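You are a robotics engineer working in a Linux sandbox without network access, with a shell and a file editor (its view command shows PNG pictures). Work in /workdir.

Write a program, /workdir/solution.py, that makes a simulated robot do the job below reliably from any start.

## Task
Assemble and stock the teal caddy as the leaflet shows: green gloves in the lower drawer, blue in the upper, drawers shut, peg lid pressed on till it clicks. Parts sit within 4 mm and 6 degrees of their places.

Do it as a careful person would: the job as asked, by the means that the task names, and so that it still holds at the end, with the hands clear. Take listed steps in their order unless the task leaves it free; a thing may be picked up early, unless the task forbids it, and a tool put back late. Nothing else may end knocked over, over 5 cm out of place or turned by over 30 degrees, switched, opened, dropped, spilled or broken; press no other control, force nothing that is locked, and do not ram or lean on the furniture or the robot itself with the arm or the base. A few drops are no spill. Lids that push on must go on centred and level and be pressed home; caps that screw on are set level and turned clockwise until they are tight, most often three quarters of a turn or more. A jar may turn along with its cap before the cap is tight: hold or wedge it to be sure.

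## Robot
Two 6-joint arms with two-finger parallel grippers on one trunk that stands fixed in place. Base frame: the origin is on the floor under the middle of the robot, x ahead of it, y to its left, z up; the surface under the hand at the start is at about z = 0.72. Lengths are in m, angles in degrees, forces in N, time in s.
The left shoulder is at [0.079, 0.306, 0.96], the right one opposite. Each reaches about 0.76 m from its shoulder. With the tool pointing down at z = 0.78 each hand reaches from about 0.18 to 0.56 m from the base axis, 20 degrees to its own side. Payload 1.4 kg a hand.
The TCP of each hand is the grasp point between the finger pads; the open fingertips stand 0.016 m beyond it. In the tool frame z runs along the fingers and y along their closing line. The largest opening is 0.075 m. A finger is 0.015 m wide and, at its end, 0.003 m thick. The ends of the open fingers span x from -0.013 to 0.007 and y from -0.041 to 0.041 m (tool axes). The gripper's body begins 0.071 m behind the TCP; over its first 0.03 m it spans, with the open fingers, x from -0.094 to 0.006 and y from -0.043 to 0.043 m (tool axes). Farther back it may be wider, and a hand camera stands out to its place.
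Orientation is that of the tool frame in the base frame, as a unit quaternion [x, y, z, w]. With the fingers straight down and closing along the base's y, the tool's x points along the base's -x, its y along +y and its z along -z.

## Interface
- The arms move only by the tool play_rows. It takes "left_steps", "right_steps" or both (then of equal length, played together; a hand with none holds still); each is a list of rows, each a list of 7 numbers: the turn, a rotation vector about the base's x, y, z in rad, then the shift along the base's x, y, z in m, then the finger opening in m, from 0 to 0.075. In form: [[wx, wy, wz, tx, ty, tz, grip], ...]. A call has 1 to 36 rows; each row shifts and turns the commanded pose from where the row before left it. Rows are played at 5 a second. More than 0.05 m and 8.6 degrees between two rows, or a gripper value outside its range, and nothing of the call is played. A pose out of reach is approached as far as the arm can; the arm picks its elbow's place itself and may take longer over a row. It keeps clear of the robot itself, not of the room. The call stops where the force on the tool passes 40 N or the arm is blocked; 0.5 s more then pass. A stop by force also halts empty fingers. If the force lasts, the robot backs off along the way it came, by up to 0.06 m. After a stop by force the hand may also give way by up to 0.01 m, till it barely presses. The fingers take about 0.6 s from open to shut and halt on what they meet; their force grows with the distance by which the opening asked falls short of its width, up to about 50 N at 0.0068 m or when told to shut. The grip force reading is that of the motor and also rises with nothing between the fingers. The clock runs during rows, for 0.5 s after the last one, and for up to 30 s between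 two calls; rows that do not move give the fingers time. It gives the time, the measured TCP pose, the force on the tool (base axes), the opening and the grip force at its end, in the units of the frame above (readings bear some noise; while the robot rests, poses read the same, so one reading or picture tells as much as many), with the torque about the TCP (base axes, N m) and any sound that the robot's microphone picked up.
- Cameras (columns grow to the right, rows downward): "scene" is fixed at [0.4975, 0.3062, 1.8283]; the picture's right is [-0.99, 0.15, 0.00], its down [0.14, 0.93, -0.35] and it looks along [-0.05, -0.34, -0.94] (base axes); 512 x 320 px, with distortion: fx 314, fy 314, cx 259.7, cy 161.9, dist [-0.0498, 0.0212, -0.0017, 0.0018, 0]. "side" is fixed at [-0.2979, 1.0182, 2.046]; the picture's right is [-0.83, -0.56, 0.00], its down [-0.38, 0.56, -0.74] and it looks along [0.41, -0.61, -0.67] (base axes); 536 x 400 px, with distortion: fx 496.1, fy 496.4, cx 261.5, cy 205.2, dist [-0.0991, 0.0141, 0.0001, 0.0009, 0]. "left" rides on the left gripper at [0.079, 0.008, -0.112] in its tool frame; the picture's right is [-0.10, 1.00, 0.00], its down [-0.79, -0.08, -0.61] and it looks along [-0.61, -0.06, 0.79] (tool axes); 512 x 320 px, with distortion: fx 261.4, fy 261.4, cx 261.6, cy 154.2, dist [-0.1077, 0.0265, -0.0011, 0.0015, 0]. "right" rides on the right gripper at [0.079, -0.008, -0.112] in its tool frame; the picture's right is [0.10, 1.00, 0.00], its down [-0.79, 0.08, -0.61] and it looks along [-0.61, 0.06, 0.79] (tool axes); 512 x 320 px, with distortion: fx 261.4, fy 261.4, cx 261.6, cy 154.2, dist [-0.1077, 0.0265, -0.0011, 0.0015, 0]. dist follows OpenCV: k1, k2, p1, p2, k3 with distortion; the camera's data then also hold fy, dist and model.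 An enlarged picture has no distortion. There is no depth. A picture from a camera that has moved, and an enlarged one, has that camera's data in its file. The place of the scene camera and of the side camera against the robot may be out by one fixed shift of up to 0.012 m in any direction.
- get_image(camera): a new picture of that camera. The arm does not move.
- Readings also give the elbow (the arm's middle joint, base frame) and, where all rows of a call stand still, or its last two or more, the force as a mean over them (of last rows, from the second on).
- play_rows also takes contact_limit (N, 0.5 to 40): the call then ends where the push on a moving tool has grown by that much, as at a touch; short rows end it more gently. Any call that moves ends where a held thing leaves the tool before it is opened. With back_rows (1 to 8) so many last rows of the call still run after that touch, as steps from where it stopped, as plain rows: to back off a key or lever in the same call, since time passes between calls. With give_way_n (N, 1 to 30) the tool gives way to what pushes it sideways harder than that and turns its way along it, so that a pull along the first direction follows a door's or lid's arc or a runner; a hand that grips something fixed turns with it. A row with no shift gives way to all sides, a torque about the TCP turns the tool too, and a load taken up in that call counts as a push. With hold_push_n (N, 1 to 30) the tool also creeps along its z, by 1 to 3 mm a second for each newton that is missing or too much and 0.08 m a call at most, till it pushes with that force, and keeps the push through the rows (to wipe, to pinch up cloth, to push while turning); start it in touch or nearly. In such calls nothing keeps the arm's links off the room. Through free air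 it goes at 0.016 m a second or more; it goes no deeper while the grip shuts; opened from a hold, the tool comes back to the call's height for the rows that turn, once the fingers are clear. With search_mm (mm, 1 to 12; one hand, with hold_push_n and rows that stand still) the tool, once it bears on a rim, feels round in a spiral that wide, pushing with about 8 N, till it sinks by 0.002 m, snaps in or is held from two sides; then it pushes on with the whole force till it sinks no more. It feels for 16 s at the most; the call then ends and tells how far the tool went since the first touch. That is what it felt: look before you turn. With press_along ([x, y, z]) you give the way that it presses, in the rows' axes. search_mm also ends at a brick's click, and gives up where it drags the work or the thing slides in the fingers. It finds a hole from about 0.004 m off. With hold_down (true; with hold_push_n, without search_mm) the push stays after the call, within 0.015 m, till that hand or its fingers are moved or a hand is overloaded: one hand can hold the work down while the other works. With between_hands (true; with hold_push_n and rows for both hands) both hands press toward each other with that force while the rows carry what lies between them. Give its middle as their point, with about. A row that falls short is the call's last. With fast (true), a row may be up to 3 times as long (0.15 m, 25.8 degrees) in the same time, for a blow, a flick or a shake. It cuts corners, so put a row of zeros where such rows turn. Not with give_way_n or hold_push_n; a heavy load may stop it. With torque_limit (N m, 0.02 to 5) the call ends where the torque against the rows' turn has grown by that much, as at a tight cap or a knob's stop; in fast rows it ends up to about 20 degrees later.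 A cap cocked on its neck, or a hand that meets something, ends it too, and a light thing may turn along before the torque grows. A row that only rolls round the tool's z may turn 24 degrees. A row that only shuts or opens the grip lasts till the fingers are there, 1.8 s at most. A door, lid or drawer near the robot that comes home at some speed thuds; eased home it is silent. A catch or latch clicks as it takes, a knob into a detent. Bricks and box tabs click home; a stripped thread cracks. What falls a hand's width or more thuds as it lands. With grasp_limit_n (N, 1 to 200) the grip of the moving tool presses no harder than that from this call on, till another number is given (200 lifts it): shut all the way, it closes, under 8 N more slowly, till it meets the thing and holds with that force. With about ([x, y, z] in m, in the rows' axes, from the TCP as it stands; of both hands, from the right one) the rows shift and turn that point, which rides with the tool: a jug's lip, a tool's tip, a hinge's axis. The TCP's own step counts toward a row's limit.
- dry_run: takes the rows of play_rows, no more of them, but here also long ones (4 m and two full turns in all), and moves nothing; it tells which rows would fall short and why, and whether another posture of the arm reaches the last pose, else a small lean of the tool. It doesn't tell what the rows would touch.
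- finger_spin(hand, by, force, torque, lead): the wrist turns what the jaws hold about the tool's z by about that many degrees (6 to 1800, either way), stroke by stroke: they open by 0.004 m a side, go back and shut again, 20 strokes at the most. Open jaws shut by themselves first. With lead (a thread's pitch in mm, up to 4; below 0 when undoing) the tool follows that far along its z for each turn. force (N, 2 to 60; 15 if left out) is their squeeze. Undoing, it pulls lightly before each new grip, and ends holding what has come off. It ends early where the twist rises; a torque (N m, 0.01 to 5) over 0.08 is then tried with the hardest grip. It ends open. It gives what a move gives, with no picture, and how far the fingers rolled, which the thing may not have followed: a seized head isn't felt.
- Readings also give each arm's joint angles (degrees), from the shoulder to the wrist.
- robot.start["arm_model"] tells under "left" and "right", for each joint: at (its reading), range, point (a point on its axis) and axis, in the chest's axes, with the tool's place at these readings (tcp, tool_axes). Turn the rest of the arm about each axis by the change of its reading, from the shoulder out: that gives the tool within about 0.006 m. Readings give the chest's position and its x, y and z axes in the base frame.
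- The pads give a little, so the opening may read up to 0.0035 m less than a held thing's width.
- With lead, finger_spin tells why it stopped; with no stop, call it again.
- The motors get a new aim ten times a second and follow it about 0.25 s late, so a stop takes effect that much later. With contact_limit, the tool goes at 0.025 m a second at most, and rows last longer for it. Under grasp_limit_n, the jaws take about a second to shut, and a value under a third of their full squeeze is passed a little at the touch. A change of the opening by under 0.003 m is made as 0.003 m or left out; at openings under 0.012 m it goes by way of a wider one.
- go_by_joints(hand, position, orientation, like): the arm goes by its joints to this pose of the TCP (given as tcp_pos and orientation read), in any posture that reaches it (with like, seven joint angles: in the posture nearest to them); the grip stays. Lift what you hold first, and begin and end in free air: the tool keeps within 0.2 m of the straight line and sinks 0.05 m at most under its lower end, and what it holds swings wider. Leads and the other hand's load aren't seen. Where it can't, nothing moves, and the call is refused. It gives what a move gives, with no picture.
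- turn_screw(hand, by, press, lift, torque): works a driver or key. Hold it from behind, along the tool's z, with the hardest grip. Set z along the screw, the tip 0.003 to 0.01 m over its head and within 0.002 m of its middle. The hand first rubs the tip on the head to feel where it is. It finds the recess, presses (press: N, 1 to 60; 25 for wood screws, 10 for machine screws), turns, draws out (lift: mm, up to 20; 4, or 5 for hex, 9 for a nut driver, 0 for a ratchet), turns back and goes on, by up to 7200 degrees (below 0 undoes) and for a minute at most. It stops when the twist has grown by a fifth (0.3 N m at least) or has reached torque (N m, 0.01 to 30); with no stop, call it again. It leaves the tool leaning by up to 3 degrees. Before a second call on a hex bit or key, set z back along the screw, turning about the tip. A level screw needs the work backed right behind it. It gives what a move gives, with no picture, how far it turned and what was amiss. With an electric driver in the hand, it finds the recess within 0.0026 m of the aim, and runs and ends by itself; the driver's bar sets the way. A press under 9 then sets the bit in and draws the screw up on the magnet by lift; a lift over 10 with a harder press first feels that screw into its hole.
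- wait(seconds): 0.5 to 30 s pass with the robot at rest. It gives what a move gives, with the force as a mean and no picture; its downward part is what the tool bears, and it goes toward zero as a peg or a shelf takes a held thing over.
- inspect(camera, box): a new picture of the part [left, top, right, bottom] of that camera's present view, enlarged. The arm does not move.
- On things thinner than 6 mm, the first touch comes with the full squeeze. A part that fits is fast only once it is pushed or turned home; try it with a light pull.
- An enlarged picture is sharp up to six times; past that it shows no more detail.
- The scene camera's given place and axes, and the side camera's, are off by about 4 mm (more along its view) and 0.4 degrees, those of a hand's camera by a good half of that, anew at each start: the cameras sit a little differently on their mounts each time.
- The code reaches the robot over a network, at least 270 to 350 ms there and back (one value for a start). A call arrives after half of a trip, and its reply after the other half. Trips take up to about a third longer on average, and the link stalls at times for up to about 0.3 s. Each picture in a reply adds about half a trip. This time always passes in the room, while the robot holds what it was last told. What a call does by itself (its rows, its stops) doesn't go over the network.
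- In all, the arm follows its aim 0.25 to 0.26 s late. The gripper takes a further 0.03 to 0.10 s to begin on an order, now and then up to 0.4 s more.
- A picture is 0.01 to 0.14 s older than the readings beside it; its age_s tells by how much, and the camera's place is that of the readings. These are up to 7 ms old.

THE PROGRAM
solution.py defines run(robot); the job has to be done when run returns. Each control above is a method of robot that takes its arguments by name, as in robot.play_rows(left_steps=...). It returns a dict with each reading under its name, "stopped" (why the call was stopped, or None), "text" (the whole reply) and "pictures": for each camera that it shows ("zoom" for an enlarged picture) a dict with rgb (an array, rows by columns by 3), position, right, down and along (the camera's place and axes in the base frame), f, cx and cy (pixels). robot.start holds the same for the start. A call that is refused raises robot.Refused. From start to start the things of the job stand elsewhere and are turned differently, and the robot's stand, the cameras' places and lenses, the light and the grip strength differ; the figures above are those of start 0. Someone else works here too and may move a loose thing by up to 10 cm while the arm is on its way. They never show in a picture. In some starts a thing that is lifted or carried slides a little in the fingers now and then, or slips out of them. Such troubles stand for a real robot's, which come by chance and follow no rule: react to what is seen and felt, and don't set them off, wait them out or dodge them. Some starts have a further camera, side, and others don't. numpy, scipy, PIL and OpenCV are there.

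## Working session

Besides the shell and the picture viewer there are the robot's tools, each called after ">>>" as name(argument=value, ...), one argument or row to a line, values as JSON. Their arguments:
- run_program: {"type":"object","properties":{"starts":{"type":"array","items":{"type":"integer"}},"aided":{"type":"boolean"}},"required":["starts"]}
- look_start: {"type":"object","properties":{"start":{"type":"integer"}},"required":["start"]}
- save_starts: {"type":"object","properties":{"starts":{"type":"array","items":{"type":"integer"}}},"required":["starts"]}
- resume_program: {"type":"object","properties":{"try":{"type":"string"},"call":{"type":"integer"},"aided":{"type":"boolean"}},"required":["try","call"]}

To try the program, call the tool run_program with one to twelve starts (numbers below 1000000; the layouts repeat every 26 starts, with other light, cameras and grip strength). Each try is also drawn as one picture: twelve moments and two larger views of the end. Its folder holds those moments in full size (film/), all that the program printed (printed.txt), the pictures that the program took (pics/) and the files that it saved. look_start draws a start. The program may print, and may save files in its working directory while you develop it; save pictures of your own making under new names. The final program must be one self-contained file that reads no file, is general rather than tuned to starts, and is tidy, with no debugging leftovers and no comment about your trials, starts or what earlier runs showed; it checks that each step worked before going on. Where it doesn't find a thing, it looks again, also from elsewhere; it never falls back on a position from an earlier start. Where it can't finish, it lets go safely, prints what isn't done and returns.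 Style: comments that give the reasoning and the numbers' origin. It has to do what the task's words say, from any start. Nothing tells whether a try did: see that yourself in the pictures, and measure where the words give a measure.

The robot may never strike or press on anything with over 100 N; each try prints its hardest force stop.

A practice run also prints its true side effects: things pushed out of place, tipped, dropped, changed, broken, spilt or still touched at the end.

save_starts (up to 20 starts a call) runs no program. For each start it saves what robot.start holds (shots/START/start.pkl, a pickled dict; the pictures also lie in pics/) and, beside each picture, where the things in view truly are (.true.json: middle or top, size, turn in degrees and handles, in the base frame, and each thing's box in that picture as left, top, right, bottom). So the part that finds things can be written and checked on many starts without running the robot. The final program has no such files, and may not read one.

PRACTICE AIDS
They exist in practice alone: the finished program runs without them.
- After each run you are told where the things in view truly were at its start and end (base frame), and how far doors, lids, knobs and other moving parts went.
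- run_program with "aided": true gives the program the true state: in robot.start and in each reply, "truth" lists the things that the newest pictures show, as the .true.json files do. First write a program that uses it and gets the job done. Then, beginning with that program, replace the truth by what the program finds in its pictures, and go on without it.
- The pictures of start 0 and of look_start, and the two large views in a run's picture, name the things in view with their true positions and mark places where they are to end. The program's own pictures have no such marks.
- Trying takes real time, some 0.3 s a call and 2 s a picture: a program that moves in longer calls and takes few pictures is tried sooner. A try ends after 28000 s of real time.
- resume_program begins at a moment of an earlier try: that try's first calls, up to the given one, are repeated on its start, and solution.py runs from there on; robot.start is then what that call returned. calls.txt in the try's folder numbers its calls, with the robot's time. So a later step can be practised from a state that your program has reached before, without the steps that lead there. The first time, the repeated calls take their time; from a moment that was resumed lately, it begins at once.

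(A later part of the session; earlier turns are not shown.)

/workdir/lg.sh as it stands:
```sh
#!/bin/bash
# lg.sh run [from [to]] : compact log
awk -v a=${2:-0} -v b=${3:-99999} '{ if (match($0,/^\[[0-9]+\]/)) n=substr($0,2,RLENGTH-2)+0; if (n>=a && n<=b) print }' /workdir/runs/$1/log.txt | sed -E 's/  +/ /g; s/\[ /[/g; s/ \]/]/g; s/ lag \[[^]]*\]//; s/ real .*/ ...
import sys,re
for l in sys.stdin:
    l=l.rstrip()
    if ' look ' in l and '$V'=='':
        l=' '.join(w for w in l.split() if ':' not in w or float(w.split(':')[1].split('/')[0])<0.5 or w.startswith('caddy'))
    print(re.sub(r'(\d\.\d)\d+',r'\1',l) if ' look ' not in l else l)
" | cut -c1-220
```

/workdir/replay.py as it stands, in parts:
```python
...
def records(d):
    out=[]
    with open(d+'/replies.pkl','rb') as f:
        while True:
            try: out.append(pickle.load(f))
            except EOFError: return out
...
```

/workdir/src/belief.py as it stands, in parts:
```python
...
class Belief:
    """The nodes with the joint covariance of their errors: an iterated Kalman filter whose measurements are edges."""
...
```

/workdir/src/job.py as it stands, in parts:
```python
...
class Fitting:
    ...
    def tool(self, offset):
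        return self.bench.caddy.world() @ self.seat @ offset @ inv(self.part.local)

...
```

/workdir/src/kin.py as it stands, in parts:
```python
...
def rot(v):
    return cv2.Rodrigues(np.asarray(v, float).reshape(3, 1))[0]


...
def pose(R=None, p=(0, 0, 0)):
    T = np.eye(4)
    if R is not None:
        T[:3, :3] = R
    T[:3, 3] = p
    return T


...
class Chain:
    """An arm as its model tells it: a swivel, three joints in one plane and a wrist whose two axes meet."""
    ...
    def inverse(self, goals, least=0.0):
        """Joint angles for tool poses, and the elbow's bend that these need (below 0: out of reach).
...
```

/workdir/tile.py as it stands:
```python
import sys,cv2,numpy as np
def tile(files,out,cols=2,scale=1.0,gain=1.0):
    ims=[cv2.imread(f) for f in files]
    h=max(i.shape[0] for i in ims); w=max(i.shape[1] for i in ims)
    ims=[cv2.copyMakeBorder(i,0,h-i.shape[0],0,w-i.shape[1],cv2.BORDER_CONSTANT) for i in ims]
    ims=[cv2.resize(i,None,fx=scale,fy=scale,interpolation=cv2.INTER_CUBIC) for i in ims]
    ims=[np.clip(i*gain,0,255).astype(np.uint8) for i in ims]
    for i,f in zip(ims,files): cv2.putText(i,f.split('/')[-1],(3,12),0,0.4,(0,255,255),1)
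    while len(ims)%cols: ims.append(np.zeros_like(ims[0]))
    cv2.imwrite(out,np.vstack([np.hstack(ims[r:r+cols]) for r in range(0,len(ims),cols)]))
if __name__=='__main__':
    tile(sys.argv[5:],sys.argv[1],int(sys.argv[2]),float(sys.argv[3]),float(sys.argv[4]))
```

View /workdir/runs/029_start104/film.png

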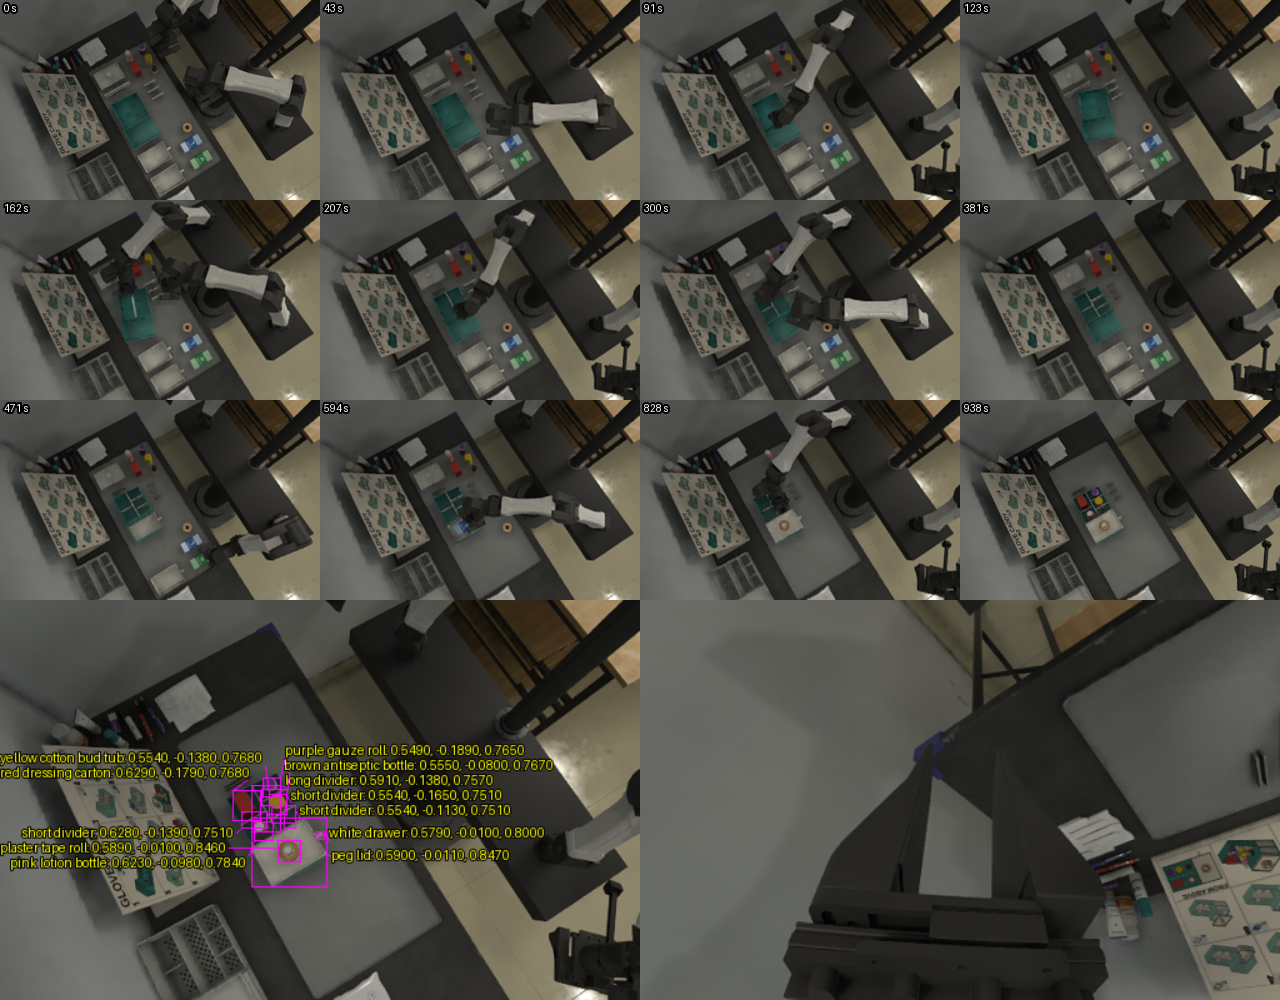

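```bash
cd /workdir
for s in 104 110 106 116; do echo == $s; ./lg.sh 029_start$s | grep -E 'check |TROUBLE|reconsider|plan|slid |rub|lost' | sed -E 's/ turn [-0-9.]+//; s/azimuth/az/; s/check the [a-z ]+/chk /' | tr '\n' ' ' | sed -E 's/\[[0-9]+\] plan the/\n/g' | cut -c1-420; echo; done
```

```text
== 104
[48] slid [0.9 1.0 0.1 0.0 0.0 0.6] [(597, -91, 776, -108.0, 0)] 
 long divider right 1.2 last 0.0 at [-50. 0. 55.] az 0 tilt 40 [77] chk [0.8 -0.6 0.6 -0.3 0.0 0.0] 0.8/188 off [14 5 0] tilt 0 [95] slid [1. -0.2 0.1 0. 0.0 0.5] [(589, -88, 776, -90.0, 0)] 
 back divider right 1.2 last 0.0 at [5. 0. 42.] az 0 tilt 40 [121] chk [0.4 -0.1 0.6 0.1 0.1 0.2] 0.8/56 off [13 5 0] tilt 0 
 front right divider right 1.3 last 0.0 at [-5. 0. 42.] az 0 tilt 20 [144] chk [0.7 -0.2 0.6 -0.1 0.0 0.3] 0.9/93 off [14 4 0] tilt 0 
 front left divider right 1.2 last 0.0 at [-5. 0. 42.] az 0 tilt 55 [170] chk [0.4 -0.1 0.6 0.1 0.0 0.0] 0.8/39 off [14 5 0] tilt 0 
 lower drawer left 1.2 last 0.0 at [-96. 0. 32.] az 0 tilt 35 [195] reconsider drawer 0.5 0.5 [204] reconsider drawer 0.5 0.6 [214] chk [-0.3 0.2 1.2 0.3 -0.1 -0.0] 0.8/142 off [13 5 0] tilt 0 
 green gloves left -0.8 last 60.0 at [-35. 0. 22.] az 0 tilt 40 [230] chk [-0.8 0.8 -0.2 -0.3 -0.3 1.1] 0.9/86 off [15 5 -2] tilt 0 
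 upper drawer left 1.2 last 0.0 at [-96. 0. 29.] az 0 tilt 35 [269] chk [-0.7 -0.2 1.7 0.1 -0.1 -0.1] 0.8/195 off [12 5 0] tilt 0 
 blue gloves left 0.7 last 12.0 at [-35. 0. 22.] az 0 tilt 40 [287] chk [0.8 0.2 1.6 0.1 -0.0 0.2] 0.9/74 off [12 5 0] tilt 0 
 peg lid right 1.1 last 0.0 at [0. 0. 33.] az 30 tilt 50 [316] chk [0.2 -0.6 0.1 -0.2 -0.1 -0.1] 0.7/366 off [14 5 0] tilt 0 
 tape roll left 1.1 last 0.0 at [0. 0. 19.] az -30 tilt 50 [333] reconsider caddy 0.5 0.6 [338] chk [-1.4 0.6 1.5 -0.0 0.0 -0.0] 0.8/124 off [13 5 0] tilt 0 
 purple gauze roll right 1.3 last 0.0 at [0. 0. 68.] az -30 tilt 30 [356] chk [-1.8 0.0 -0.5 -0.4 -0.6 -0.0] 0.7/111 off [17 3 -1] tilt 0 
 yellow tub right 1.3 last 0.0 at [0. 0. 74.] az 40 tilt 30 [368] reconsider yellow 0.5 0.5 [370] reconsider yellow 0.5 0.5 [373] chk [0.4 -0.0 0.4 0. -0.0 0.] 0.6/54 off [14 3 0] tilt 0 
 brown bottle right 1.2 last 0.0 at [0. 0. 74.] az 80 tilt 45 [385] reconsider brown 0.5 0.5 [389] reconsider brown 0.5 0.6 [394] chk [0.4 0.5 1.9 -0.4 0.2 0.] 0.7/22 off [14 -1 1] tilt 0 
 red carton right 1.1 last 0.0 at [-3. 0. 74.] az 0 tilt 60 [403] reconsider arms 0.5 0.5 [405] reconsider caddy 0.5 0.6 [405] reconsider arms 0.5 0.5 [407] reconsider caddy 0.5 0.6 [407] reconsider arms 0.5 0.5 [409] reconsider caddy 0.5 0.6 [409] reconsider arms 0.5 0.5 [411] reconsider arms 0.5 0.6 [414] reconsider arms 0.5 0.5 [414] chk [0.5 -0.5 0.6 0.2 0.0 -0.0] 0.6/60 off [12 4 -1] tilt 0 
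 pink bottle right 1.2 last 0.0 at [0. 0. 106.] az 0 tilt 55 [422] reconsider caddy 0.4 0.7 [435] reconsider pink 0.5 0.5 [435] reconsider caddy 0.3 0.7 [435] chk [-0.8 0.3 -1.4 -0.6 -0.8 0.] 0.5/43 off [15 20 -2] tilt 0 

== 110
[44] slid [0.3 1.0 0.2 0.0 0.0 0.2] [(649, -139, 776, -108.0, 0)] 
 long divider right 0.9 last 0.0 at [-50. 0. 55.] az 0 tilt 40 [80] chk [0.7 -0.5 0.6 -0.3 -0.0 -0.1] 0.7/189 off [-5 -7 0] tilt 0 [99] slid [0.3 -2.9 0.2 0.0 0.0 -0.3] [(639, -137, 776, -89.0, 0)] 
 back divider right 1.2 last 0.0 at [-5. 0. 42.] az 0 tilt 40 [127] chk [0.5 0.1 0.3 -0.0 0.1 0.0] 0.8/46 off [-4 -8 -1] tilt 0 
 front right divider right 1.3 last 0.0 at [-5. 0. 42.] az 0 tilt 20 [150] chk [0.8 -0.1 0.5 -0.0 0.2 -0.1] 0.8/82 off [-5 -6 -1] tilt 0 
 front left divider right 1.2 last 0.0 at [-15. 0. 42.] az 0 tilt 20 [179] chk [0.8 0.2 0.5 -0.0 0.3 -0.0] 0.8/66 off [-3 -7 -1] tilt 0 
 lower drawer left 1.2 last 0.0 at [-96. 0. 29.] az 0 tilt 45 [198] reconsider drawer 0.5 0.5 [241] TROUBLE the lower drawer does not go into the tower [261] reconsider drawer 0.5 0.5 [273] reconsider drawer 0.5 0.5 [276] reconsider drawer 0.5 0.5 [292] chk [-0.6 -0.2 0.9 -0.0 0.0 -0.1] 0.8/152 off [-2 -7 0] tilt 0 [292] TROUBLE the green gloves is not seen, or neither arm can bring it to its place [300] TROUBLE the 

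== 106
[45] slid [0.9 2.1 0.1 -0.0 0. 0.4] [(648, -185, 776, -107.0, 0)] 
 long divider right 0.3 last 37.6 at [-50. 0. 55.] az 0 tilt 40 [81] chk [0.8 -0.1 0.7 -0.4 0.0 0.0] 0.9/196 off [1 2 0] tilt 0 [100] slid [1.1 0.2 0.1 0.0 0.0 -0.1] [(639, -187, 776, -90.0, 0)] 
 back divider right 1.2 last 0.0 at [-5. 0. 42.] az 0 tilt 40 [127] chk [0.1 -0.5 0.5 0.3 -0.0 0.0] 0.7/32 off [1 1 -1] tilt 2 
 front right divider right 1.3 last 0.0 at [-5. 0. 42.] az 0 tilt 25 [154] chk [0.7 0.3 0.5 -0.5 0.2 -0.0] 0.8/87 off [2 3 0] tilt 2 
 front left divider right 1.2 last 0.0 at [-15. 0. 42.] az 0 tilt 20 [183] chk [0.4 0.2 0.6 0. 0.0 -0.1] 0.8/65 off [2 3 0] tilt 0 
 lower drawer right 0.8 last 0.0 at [-96. 0. 32.] az 0 tilt 45 [227] chk [0.4 0.0 1.0 -0.2 -0.1 -0.4] 0.8/153 off [2 2 0] tilt 0 
 green gloves right -1.1 last 56.0 at [-45. 0. 22.] az 0 tilt 50 [238] reconsider green 0.5 0.5 [240] reconsider green 0.5 0.5 [243] chk [0.3 4.5 0.3 -0.2 -0.1 0.6] 0.9/54 off [2 2 -1] tilt 0 
 upper drawer left 1.1 last 0.0 at [-92. 0. 29.] az 0 tilt 55 [280] chk [-0.3 -0.0 1.8 0.4 0.0 -0.6] 0.7/233 off [1 1 1] tilt 0 
 blue gloves right 0.5 last 8.0 at [-25. 0. 22.] az 0 tilt 35 [297] chk [0.2 -0.8 1.0 -0.1 -0.3 -0.1] 0.9/82 off [2 4 -1] tilt 0 
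 peg lid right 0.3 last 0.0 at [0. 0. 33.] az 30 tilt 50 [312] reconsider lid 0.5 0.5 [329] chk [-0.0 0.0 0.6 0.0 -0.0 -0.] 0.6/349 off [2 2 0] tilt 0 
 tape roll right 1.1 last 0.0 at [0. 0. 19.] az 0 tilt 50 [342] reconsider caddy 0.5 0.5 [342] reconsider tape 0.5 0.5 [344] reconsider tape 0.5 0.5 [349] chk [-0.3 0.2 1.8 -0.2 0.0 0.0] 0.8/123 off [1 3 0] tilt 0 
 purple gauze roll right 1.3 last 0.0 at [0. 0. 68.] az -30 tilt 35 [357] reconsider caddy 0.5 0.5 [361] reconsider caddy 0.5 0.5 [370] chk [1.6 0.9 0.5 -0.3 0.6 -0.] 0.8/107 off [3 2 0] tilt 0 
 yellow tub right 1.3 last 0.0 at [0. 0. 74.] az 60 tilt 40 [380] reconsider caddy 0.5 0.5 [382] reconsider yellow 0.5 0.5 [384] reconsider yellow 0.5 0.5 [384] TROUBLE the yellow tub rests on something above its place [393] reconsider caddy 0.5 0.6 [395] reconsider caddy 0.5 0.5 [397] reconsider yellow 0.5 0.5 [399] TROUBLE the yellow tub rests on something above its place [409] reconsider caddy 0.5 0.6 [411] recons
 brown bottle right 1.1 last 0.0 at [0. 0. 74.] az 70 tilt 50 [478] chk [1.2 -0.0 0.9 -0.0 0.1 -0.] 0.7/34 off [0 -1 0] tilt 0 
 red carton right 1.1 last 0.0 at [-3. 0. 74.] az 0 tilt 60 [486] reconsider arms 0.5 0.5 [488] reconsider caddy 0.5 0.6 [488] reconsider arms 0.5 0.5 [490] reconsider arms 0.4 0.4 [492] reconsider caddy 0.5 0.6 [492] reconsider arms 0.5 0.5 [494] reconsider caddy 0.5 0.7 [494] reconsider arms 0.5 0.4 [497] chk [0.2 0.2 0.4 -0.2 -0.3 0.0] 0.7/60 off [0 1 -1] tilt 0 
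 pink bottle right 1.3 last 0.0 at [0. 0. 106.] az 0 tilt 50 [499] reconsider pink 0.5 0.5 [501] reconsider pink 0.4 0.5 [501] TROUBLE the pink is not where it was 
 pink bottle right 1.2 last 0.0 at [0. 0. 106.] az 20 tilt 55 [519] reconsider caddy 0.5 0.5 [524] reconsider caddy 0.5 0.5 [524] chk [-0.0 -0.1 1.6 0.6 -0.3 -0.] 0.7/59 off [-5 2 1] tilt 0 

== 116
[41] slid [1.5 1.5 0.1 -0.0 0.0 0.4] [(577, -35, 776, -90.0, 0)] 
 long divider right 0.6 last 0.0 at [-45. 0. 55.] az 0 tilt 50 [73] chk [0.4 -0.5 0.6 -0.3 -0.0 0.1] 0.9/188 off [-7 6 0] tilt 0 
 back divider right 1.2 last 0.0 at [5. 0. 42.] az 0 tilt 40 [99] chk [0.4 -0.1 0.4 0.0 0.1 0.1] 0.8/57 off [-6 6 -1] tilt 0 
 front right divider right 1.3 last 0.0 at [-5. 0. 42.] az 0 tilt 15 [122] chk [0.8 -0.4 0.5 -0.0 0.1 -0.1] 0.9/95 off [-7 5 -1] tilt 0 
 front left divider right 1.2 last 0.0 at [-15. 0. 42.] az 0 tilt 20 [148] chk [0.6 0.1 0.7 0.0 0.1 -0.1] 0.8/58 off [-7 6 0] tilt 0 
 lower drawer left 0.7 last 0.0 at [-96. 0. 29.] az 0 tilt 20 [186] chk [-0.3 -0.0 1.3 0.1 -0.2 0.1] 0.8/131 off [-8 6 0] tilt 0 
 green gloves left -0.6 last 56.0 at [-25. 0. 22.] az 0 tilt 30 [202] chk [-0.5 0.2 0.0 0.8 -0.0 -3.0] 0.8/91 off [-7 6 -1] tilt 0 
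 upper drawer left 0.7 last 0.0 at [-96. 0. 29.] az 0 tilt 20 [240] chk [-0.3 0.0 1.9 0.3 -0.2 -0.0] 0.8/177 off [-8 5 0] tilt 0 
 blue gloves left 0.9 last 8.0 at [-35. 0. 22.] az 0 tilt 25 [256] chk [0.0 0.8 0.4 0.0 -0.5 0.1] 0.9/78 off [-7 6 -1] tilt 0 
 peg lid right 1.3 last 0.0 at [0. 0. 33.] az 50 tilt 50 [270] reconsider lid 0.5 0.4 [273] reconsider caddy 0.5 0.4 [273] reconsider lid 0.4 0.5 [276] reconsider lid 0.5 0.5 [279] reconsider lid 0.5 0.5 [282] reconsider caddy 0.5 0.5 [282] reconsider lid 0.5 0.5 [285] reconsider caddy 0.5 0.5 [290] chk [-0.0 -0.8 0.2 0.2 -0.0 -0.2] 0.7/366 off [-8 5 0] tilt 0 
 tape roll left 1.2 last 0.0 at [0. 0. 19.] az -30 tilt 35 [310] chk [-1.0 0.4 2.3 -0.0 -0.1 -0.] 0.8/128 off [-8 7 1] tilt 0 
 purple gauze roll right 1.3 last 0.0 at [0. 0. 68.] az 60 tilt 20 [330] chk [0.0 -2.6 -0.3 1.3 0.0 -0.0] 0.6/104 off [-4 7 -1] tilt 0 
 yellow tub right 1.3 last 0.0 at [0. 0. 74.] az 0 tilt 25 [349] chk [1.3 -1.0 0.9 0.3 0.2 0.] 0.7/59 off [-7 6 0] tilt 0 
 brown bottle right 1.2 last 0.0 at [0. 0. 74.] az 80 tilt 40 [363] reconsider brown 0.5 0.7 [370] reconsider brown 0.4 0.7 [370] chk [2.4 1.2 3.1 -0.0 1.1 -0.] 0.7/25 off [-9 -1 2] tilt 0 
 red carton right 1.1 last 0.0 at [-3. 0. 74.] az 0 tilt 60 [378] reconsider arms 0.5 0.5 [388] reconsider caddy 0.5 0.5 [388] reconsider arms 0.5 0.5 [391] reconsider caddy 0.5 0.5 [391] reconsider arms 0.5 0.5 [391] chk [-0.0 0.2 0.6 -0.0 -0.2 0.] 0.6/55 off [-5 7 -1] tilt 0 
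 pink bottle right 1.2 last 0.0 at [0. 0. 106.] az 30 tilt 55 [393] reconsider pink 0.4 0.6 [395] reconsider pink 0.4 0.6 [403] reconsider pink 0.5 0.6 [407] reconsider pink 0.5 0.6 [409] reconsider pink 0.5 0.6 [412] reconsider caddy 0.1 0.4 [412] chk [-0.4 0.2 1.8 0.2 -0.6 -0.0] 0.6/55 off [-12 4 1] tilt 0 
```

```bash
cd /workdir; grep -h -i -E 'thud|heard|snap|click' runs/029_*/log.txt | cut -c1-200 | head; ls runs/029_start104/o4[0-3]*.jpg | tr '\n' ' '; python3 tile.py v/a1.png 2 1 1.2 runs/029_start104/o405_right.jpg runs/029_start104/o411_right.jpg runs/029_start104/o422_right.jpg runs/029_start104/o435_right.jpg; ./lg.sh 029_start110 190 292 | grep -E ' at \[' | sed -E 's/ in hand.*off/ off/' | tr '\n' ' '; echo; ./lg.sh 029_start106 370 400 | grep -E ' at \[|tcp'
```

```text
[312]   r tcp [604.96  -5.54 859.33] lag [-0.38 -1.03 -0.34] F [3.8, 2.1, -1.3] op 21.10  heard: snap
[325]   r tcp [ 642.47 -105.44  858.78] lag [-0.35  0.21 -0.76] F [-5.6, -3.1, -3.0] op 21.00  heard: snap
[286]   r tcp [571.63  47.82 856.41] lag [ 0.95 -0.47 -0.26] F [-0.5, -0.8, -3.0] op 21.30  heard: snap
runs/029_start104/o403_right.jpg runs/029_start104/o405_right.jpg runs/029_start104/o407_right.jpg runs/029_start104/o409_right.jpg runs/029_start104/o411_right.jpg runs/029_start104/o414_right.jpg runs/029_start104/o416_right.jpg runs/029_start104/o418_right.jpg runs/029_start104/o422_right.jpg runs/029_start104/o424_right.jpg runs/029_start104/o426_right.jpg runs/029_start104/o428_right.jpg runs/029_start104/o430_right.jpg runs/029_start104/o432_right.jpg runs/029_start104/o435_right.jpg [192] at [-163.0 1.3 18.8 0.4 5.5 -0.2] off [-3 -4 1] tilt 6 [195] at [-156.4 0.3 0.4 0.3 3.3 0.0] off [-3 -5 1] tilt 3 [198] at [-153.5 -2.1 0.0 0.0 2.1 -0.4] off [-3 -4 1] tilt 2 [201] at [-152.4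 -0.3 1.6 0.1 2.1 0.1] off [-3 -4 1] tilt 2 [204] at [-149.7 -6.5 -1.2 0.2 2.7 -1.3] off [-3 -4 1] tilt 3 [207] at [-156.0 4.4 0.8 0.4 3.0 0.4] off [-3 -4 1] tilt 3 [210] at [-151.1 -2.9 7.6 -0.3 1.7 -0.2] off [-3 -4 1] tilt 2 [213] at [-151.8 -1.8 4.2 -0.3 1.8 -0.1] off [-2 -4 1] tilt 2 [216] at [-151.4 0.0 4.0 0.1 1.9 0.1] off [-3 -4 1] tilt 2 [219] at [-148.7 -2.4 -0.7 0.2 2.7 -0.2] off [-3 -4 1] tilt 3 [222] at [-157.2 1.8 -1.8 0.3 3.3 -0.0] off [-3 -4 1] tilt 3 [225] at [-152.8 -1.8 3.3 -0.4 2.0 -0.1] off [-3 -4 1] tilt 2 [228] at [-151.6 -0.7 2.2 -0.0 1.9 -0.0] off [-3 -5 1] tilt 2 [231] at [-148.5 -2.1 -1.9 0.5 2.6 -0.0] off [-3 -5 1] tilt 3 [234] at [-157.3 2.3 -0.2 0.4 3.5 0.1] off [-2 -5 1] tilt 4 [237] at [-152.7 -1.0 5.1 0. 1.9 -0.1] off [-3 -4 1] tilt 2 [240] at [-150.1 -5.9 3.0 0.5 2.6 -0.4] off [-3 -4 1] tilt 3 [255] at [-165.3 -4.8 7.7 -0.2 9.7 -0.2] off [-3 -4 1] tilt 10 [258] at [-155.9 -0.4 0.1 0.2 3.3 -0.0] off [-3 -4 2] tilt 4 [261] at [-153.2 -1.0 1.4 0.1 2.0 0.2] off [-3 -4 1] tilt 3 [264] at [-149.8 -6.4 -1.5 0.2 2.6 -0.9] off [-3 -4 1] tilt 3 [267] at [-155.5 2.8 1.4 0.0 3.1 0.3] off [-3 -4 2] tilt 4 [270] at [-152.0 -0.6 6.2 -0.1 1.8 0.0] off [-3 -4 1] tilt 2 [273] at [-152.5 -1.4 3.1 -0.1 2.0 -0.1] off [-4 -4 1] tilt 3 [276] at [-143.3 -1.4 2.4 0.2 2.1 -0.3] off [-3 -5 1] tilt 3 [279] at [-104.7 -0.6 1.0 0.0 0.4 0.0] off [-3 -5 0] tilt 0 [282] at [-55.2 -0.4 0.9 0.1 0.2 -0.0] off [-3 -6 1] tilt 0 [285] at [-11.9 -0.7 1.1 0.3 0.1 -0.0] off [-3 -6 0] tilt 0 [288] at [-1.0 -0.8 2.3 0.4 -0.2 -0.1] off [-3 -7 1] tilt 0 
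[370] plan the yellow tub right 1.3 turn 0.0 last 0.0 at [0. 0. 74.] azimuth 60 tilt 40
[371] r tcp [445.6 -416.6 843.2] F [0.5, -0.7, -0.5] op 57.4
[373] r tcp [445.5 -419.3 819.3] F [-1.1, -0.3, 0.3] op 57.4
[375] r tcp [444.8 -418.3 797.2] F [-1.4, 1.1, 1.1] op 57.4
[376] r tcp [444.1 -418.3 796.0] F [-0.6, -0.4, -0.4] op 37.8
[377] r tcp [604.4 -237.6 871.9] F [0.2, -1.2, 1.1] op 37.8
[378] at [-2.3 -4.7 78.5 -3.7 1.9 -0.2] in hand [-6.0 -0.0 -4.8 0. 3.3 0.0] off [1 -1 5] tilt 0
[379] r tcp [603.5 -236.6 847.8] F [2.7, -0.4, 0.2] op 37.8
[380] at [-0.9 0.3 54.2 0.3 -0.1 0.3] in hand [-5.8 -0.0 -5.1 0.0 3.1 -0.0] off [1 -2 6] tilt 4
[381] r tcp [606.2 -235.6 805.8] F [-3.9, -0.5, 0.9] op 37.8
[382] at [3.5 0.7 8.3 1.5 -0.9 0.3] in hand [-2.8 -0.0 -2.5 0.0 1.8 -0.0] off [0 0 0] tilt 4
[383] r tcp [607.6 -235.2 805.3] F [1.5, -0.5, 2.9] op 37.8
[384] at [4.9 2. 8.0 1.7 -1.1 -0.2] in hand [-2.9 0. -2.2 0.0 1.2 -0.0] off [0 1 0] tilt 4
[385] r tcp [198.1 -450.5 956.2] F [0.6, -0.2, 0.5] op 37.8
[392] r tcp [603.4 -232.0 870.7] F [4.2, -0.1, -0.6] op 37.8
[393] at [-2.7 1.4 76.6 -1.8 1.3 -0.1] in hand [-6.0 -0.0 -4.7 0.0 3.3 -0.0] off [0 0 5] tilt 2
[394] r tcp [603.9 -236.1 845.9] F [0.5, 0.1, -0.2] op 37.8
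[395] at [-0.7 0.6 52.4 -0.4 0.3 0.5] in hand [-6.0 -0.0 -4.7 0.0 3.4 -0.0] off [0 -2 5] tilt 3
[396] r tcp [604.3 -238.9 805.8] F [1.1, -0.3, 1.2] op 37.8
[397] at [-1.7 -4.8 10.1 -3.8 2.2 0.0] in hand [-5.6 0. -2.3 0.0 7.9 -0.0] off [0 -3 2] tilt 4
[398] r tcp [605.0 -239.3 803.9] F [2.7, -1.9, 2.4] op 37.8
[399] at [4.0 -0.4 6.9 3.6 -2.1 -0.6] in hand [-4.0 -0.0 -2.4 0.0 5.0 -0.0] off [0 0 1] tilt 10
[400] r tcp [199.3 -448.5 959.2] F [0.4, 0.4, -0.6] op 37.8
```

View /workdir/v/a1.png

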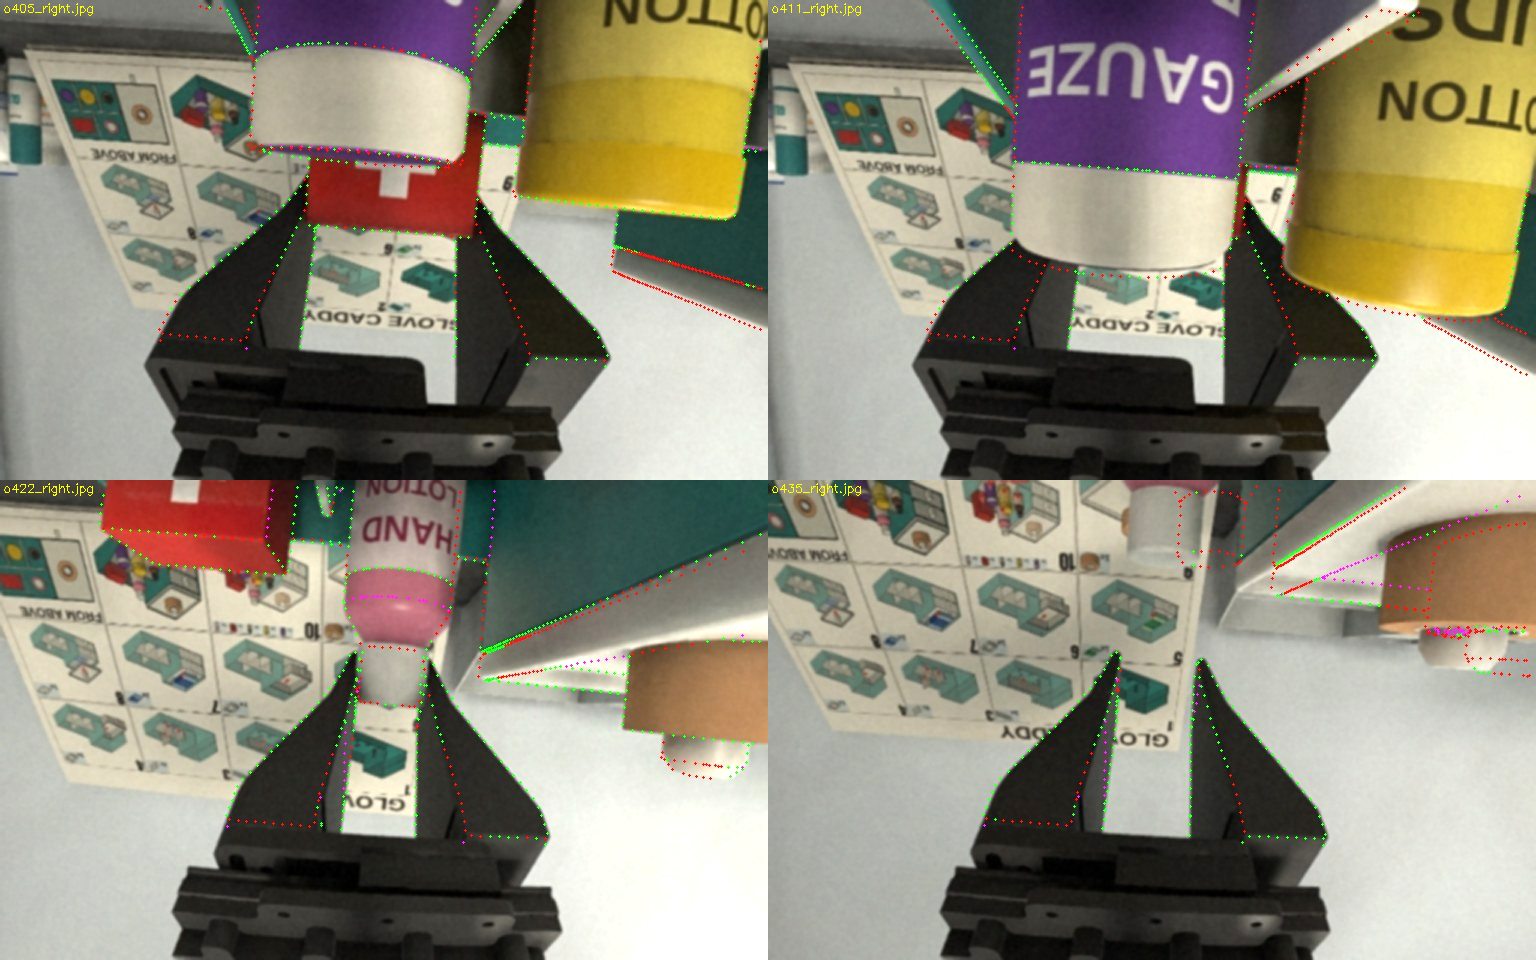

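```bash
cd /workdir; cat > lagstat.py <<'E'
from off import *
from replay import records
def series(run,hand):
    R=records('/workdir/runs/'+run); st=R[0][3]
    ch=Chain(st['arm_model'][hand], pose(np.array(st['chest axes']).T, st['chest position']))
    cmd=ch.tool.copy(); out=[]; qr0=ch.at
    for n,name,kw,r in R[1:]:
        if name=='play_rows' and hand+'_steps' in kw:
            path=[cmd]
            for row in kw[hand+'_steps']: cmd=pose(rot(row[:3])@cmd[:3,:3],cmd[:3,3]+row[3:6]); path.append(cmd)
            rd=pose(Rotation.from_quat(r[hand+'_orientation']).as_matrix(),r[hand+'_tcp_pos'])
            qc=ch.inverse(path)[0]; qr=ch.inverse(rd)[0][0]
            out.append((n,np.degrees(qc),np.degrees(qr),np.degrees(qr-qr0),r)); qr0=qr
            if r['stopped']: cmd=rd
    return out
if __name__=='__main__':
    for n,qc,qr,dr,r in series(sys.argv[1],sys.argv[2]):
        if int(sys.argv[3])<=n<=int(sys.argv[4]): print(n,len(qc)-1,'dcmd',qc[-1]-qc[0],'dread',dr,'lag',qc[-1]-qr)
E
python3 lagstat.py 029_start110 left 188 280 | sed -E 's/  +/ /g'
```

```text
188 4 dcmd [-0.18 2.89 -0.99 -2.32 -0.2 -0.18] dread [-0.06 3.14 -1.42 -1.46 -0.06 -0.12] lag [-0.19 0.22 -0.27 -0.17 -0.24 -0.04]
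189 2 dcmd [0. 0. 0. 0. 0. 0.] dread [-0.01 -0.08 0.27 -0.81 0.17 0.06] lag [-0.18 0.31 -0.54 0.64 -0.41 -0.1 ]
190 27 dcmd [ 28.62 -12.39 7.75 20.4 14.26 28.31] dread [ 28.55 -12.33 7.93 20.9 13.4 28.29] lag [-0.11 0.25 -0.72 0.15 0.45 -0.08]
193 6 dcmd [ 0.44 2.99 1.94 -6.69 1.85 -0.42] dread [ 0.42 3.36 1.18 -5.94 1.83 -0.07] lag [-0.09 -0.12 0.03 -0.59 0.46 -0.43]
196 2 dcmd [-0.25 0.41 0.74 -2.42 0.65 -0.7 ] dread [-0.24 0.45 1.08 -2.92 0.47 -0.93] lag [-0.1 -0.16 -0.3 -0.09 0.65 -0.21]
199 1 dcmd [-0.14 -0.19 -0.71 0.81 0.21 0.49] dread [ 0.02 0.08 -0.73 1.09 0.34 0.57] lag [-0.26 -0.43 -0.28 -0.37 0.52 -0.28]
202 7 dcmd [-1.17 1.14 -1.69 -0.65 -0.96 -1.63] dread [-0.57 0.55 -0.9 -0.22 -1.26 -1.67] lag [-0.86 0.16 -1.07 -0.8 0.81 -0.24]
205 3 dcmd [ 1.42 -2.38 2.09 2.33 0.35 2.15] dread [ 0.61 -1.35 1.34 1.51 0.78 2.12] lag [-0.04 -0.86 -0.32 0.02 0.38 -0.21]
208 2 dcmd [ 0.01 0.95 -0.24 -2.17 0.41 -1.05] dread [ 0.15 0.13 -0.19 -1.74 0.44 -0.9 ] lag [-0.18 -0.04 -0.37 -0.42 0.35 -0.35]
211 2 dcmd [-0.27 0.32 0.17 0.17 0.03 0.37] dread [-0.25 0.3 0.23 -0.39 -0.03 0.18] lag [-0.21 -0.02 -0.43 0.14 0.4 -0.16]
214 1 dcmd [ 0.03 0.14 -0.61 0.77 0.1 0.03] dread [ 0.06 0.25 -0.66 0.97 0.3 0.05] lag [-0.24 -0.14 -0.38 -0.05 0.2 -0.18]
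217 6 dcmd [-1.12 0.96 -1.63 -0.45 -1.08 -1.41] dread [-0.77 0.84 -1.24 0.32 -1.06 -1.02] lag [-0.59 -0.02 -0.77 -0.82 0.18 -0.56]
220 3 dcmd [ 1.14 -2.06 2.46 1.26 -0.27 1.53] dread [ 0.69 -1.34 2.08 -0.05 -0.15 0.82] lag [-0.14 -0.73 -0.39 0.48 0.05 0.14]
223 2 dcmd [-0.13 0.93 0.03 -2.08 1.08 -0.69] dread [-0.13 0.04 0.19 -1.48 0.51 -0.29] lag [-0.14 0.15 -0.54 -0.12 0.62 -0.26]
226 1 dcmd [-0.11 0.41 -0.63 0.17 0.19 -0.09] dread [-0.01 0.47 -0.3 -0.11 0.4 -0.1 ] lag [-0.24 0.09 -0.87 0.16 0.41 -0.25]
229 6 dcmd [-1.18 1.15 -1.99 0.62 -0.96 -1.14] dread [-0.68 1.18 -2.26 1.68 -0.61 -0.82] lag [-0.74 0.06 -0.6 -0.9 0.07 -0.58]
232 3 dcmd [ 1.15 -2.77 2.3 1.8 -0.39 1.5 ] dread [ 0.51 -1.9 1.95 0.81 -0.56 0.92] lag [-0.1 -0.81 -0.24 0.09 0.24 0. ]
235 2 dcmd [-0.09 0.55 0.59 -2.83 1.15 -1.02] dread [ 0.01 0.08 0.77 -2.55 0.85 -0.74] lag [-0.2 -0.34 -0.43 -0.19 0.54 -0.27]
238 7 dcmd [-1.3 1.33 -2.66 0.84 -0.94 -1.13] dread [-0.63 1.03 -2.45 1.6 -0.67 -0.89] lag [-0.88 -0.03 -0.63 -0.95 0.27 -0.52]
241 4 dcmd [ 2.27 -1.41 6.14 -5.72 2.74 1.32] dread [ 1.54 -0.92 5.89 -6.4 2.72 1.09] lag [-0.15 -0.53 -0.38 -0.28 0.29 -0.29]
243 36 dcmd [-69.63 -40.92 15.13 40.88 -24.08 -31.4 ] dread [-69.58 -41.79 15.72 40.11 -23.82 -31.59] lag [-0.2 0.34 -0.96 0.49 0.02 -0.11]
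244 9 dcmd [-30.89 -19.63 7.52 18.22 -10.83 -13.6 ] dread [-31.2 -19.67 7.48 18.4 -10.69 -13.81] lag [ 0.12 0.38 -0.93 0.31 -0.12 0.11]
252 36 dcmd [ 99.06 50.18 -37.16 -30.19 30.27 45.4 ] dread [ 99.28 49.91 -36.81 -30.54 29.67 45.54] lag [-0.09 0.65 -1.28 0.66 0.48 -0.03]
253 8 dcmd [ 0.13 8.02 7.95 -15.94 0.06 0.13] dread [ 0.22 8.58 7.28 -15.47 0.11 0.19] lag [-0.19 0.08 -0.6 0.18 0.43 -0.09]
256 7 dcmd [ 1.43 1.92 6.59 -13.01 5.59 -1.61] dread [ 1.25 2.19 6.06 -12.53 5.26 -1.77] lag [-0. -0.19 -0.07 -0.29 0.76 0.06]
259 2 dcmd [-0.09 0.46 0.74 -2.4 0.85 -0.49] dread [ 0.21 0.61 0.4 -1.95 1.19 0.02] lag [-0.3 -0.33 0.27 -0.75 0.41 -0.45]
262 7 dcmd [-1.5 0.89 -2.02 -0.26 -1.24 -1.57] dread [-0.79 0.8 -1.5 0.36 -1.26 -1.41] lag [-1.01 -0.24 -0.24 -1.37 0.43 -0.6 ]
265 3 dcmd [ 1.28 -2.33 1.79 2.68 0.42 2.14] dread [ 0.33 -1.74 1.59 1.29 0.17 1.56] lag [-0.05 -0.84 -0.04 0.03 0.67 -0.02]
268 2 dcmd [ 0.08 0.99 0.29 -2.42 0.59 -1.07] dread [ 0.21 0.27 0.21 -1.79 0.85 -0.64] lag [-0.18 -0.13 0.03 -0.6 0.41 -0.46]
271 1 dcmd [-0.17 0.32 -0.01 -0.19 -0.28 -0.1 ] dread [-0.13 0.27 0.17 -0.56 -0.24 -0.23] lag [-0.22 -0.09 -0.14 -0.23 0.37 -0.33]
274 7 dcmd [-1.27 1.15 -2.54 0.84 -0.61 -1.08] dread [-1.11 1. -1.75 0.39 -0.46 -1.23] lag [-0.38 0.06 -0.93 0.22 0.23 -0.18]
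277 11 dcmd [-2.94 4.52 -4.87 -3.54 -0.3 -3.94] dread [-3.04 4.8 -5.91 -2.58 -0.18 -3.82] lag [-0.28 -0.22 0.11 -0.74 0.1 -0.3 ]
280 10 dcmd [ -4.22 6.08 -11.52 2.94 -2.25 -4.32] dread [ -4.25 6.01 -11.44 2.75 -2.41 -4.48] lag [-0.24 -0.14 0.03 -0.55 0.25 -0.13]
```

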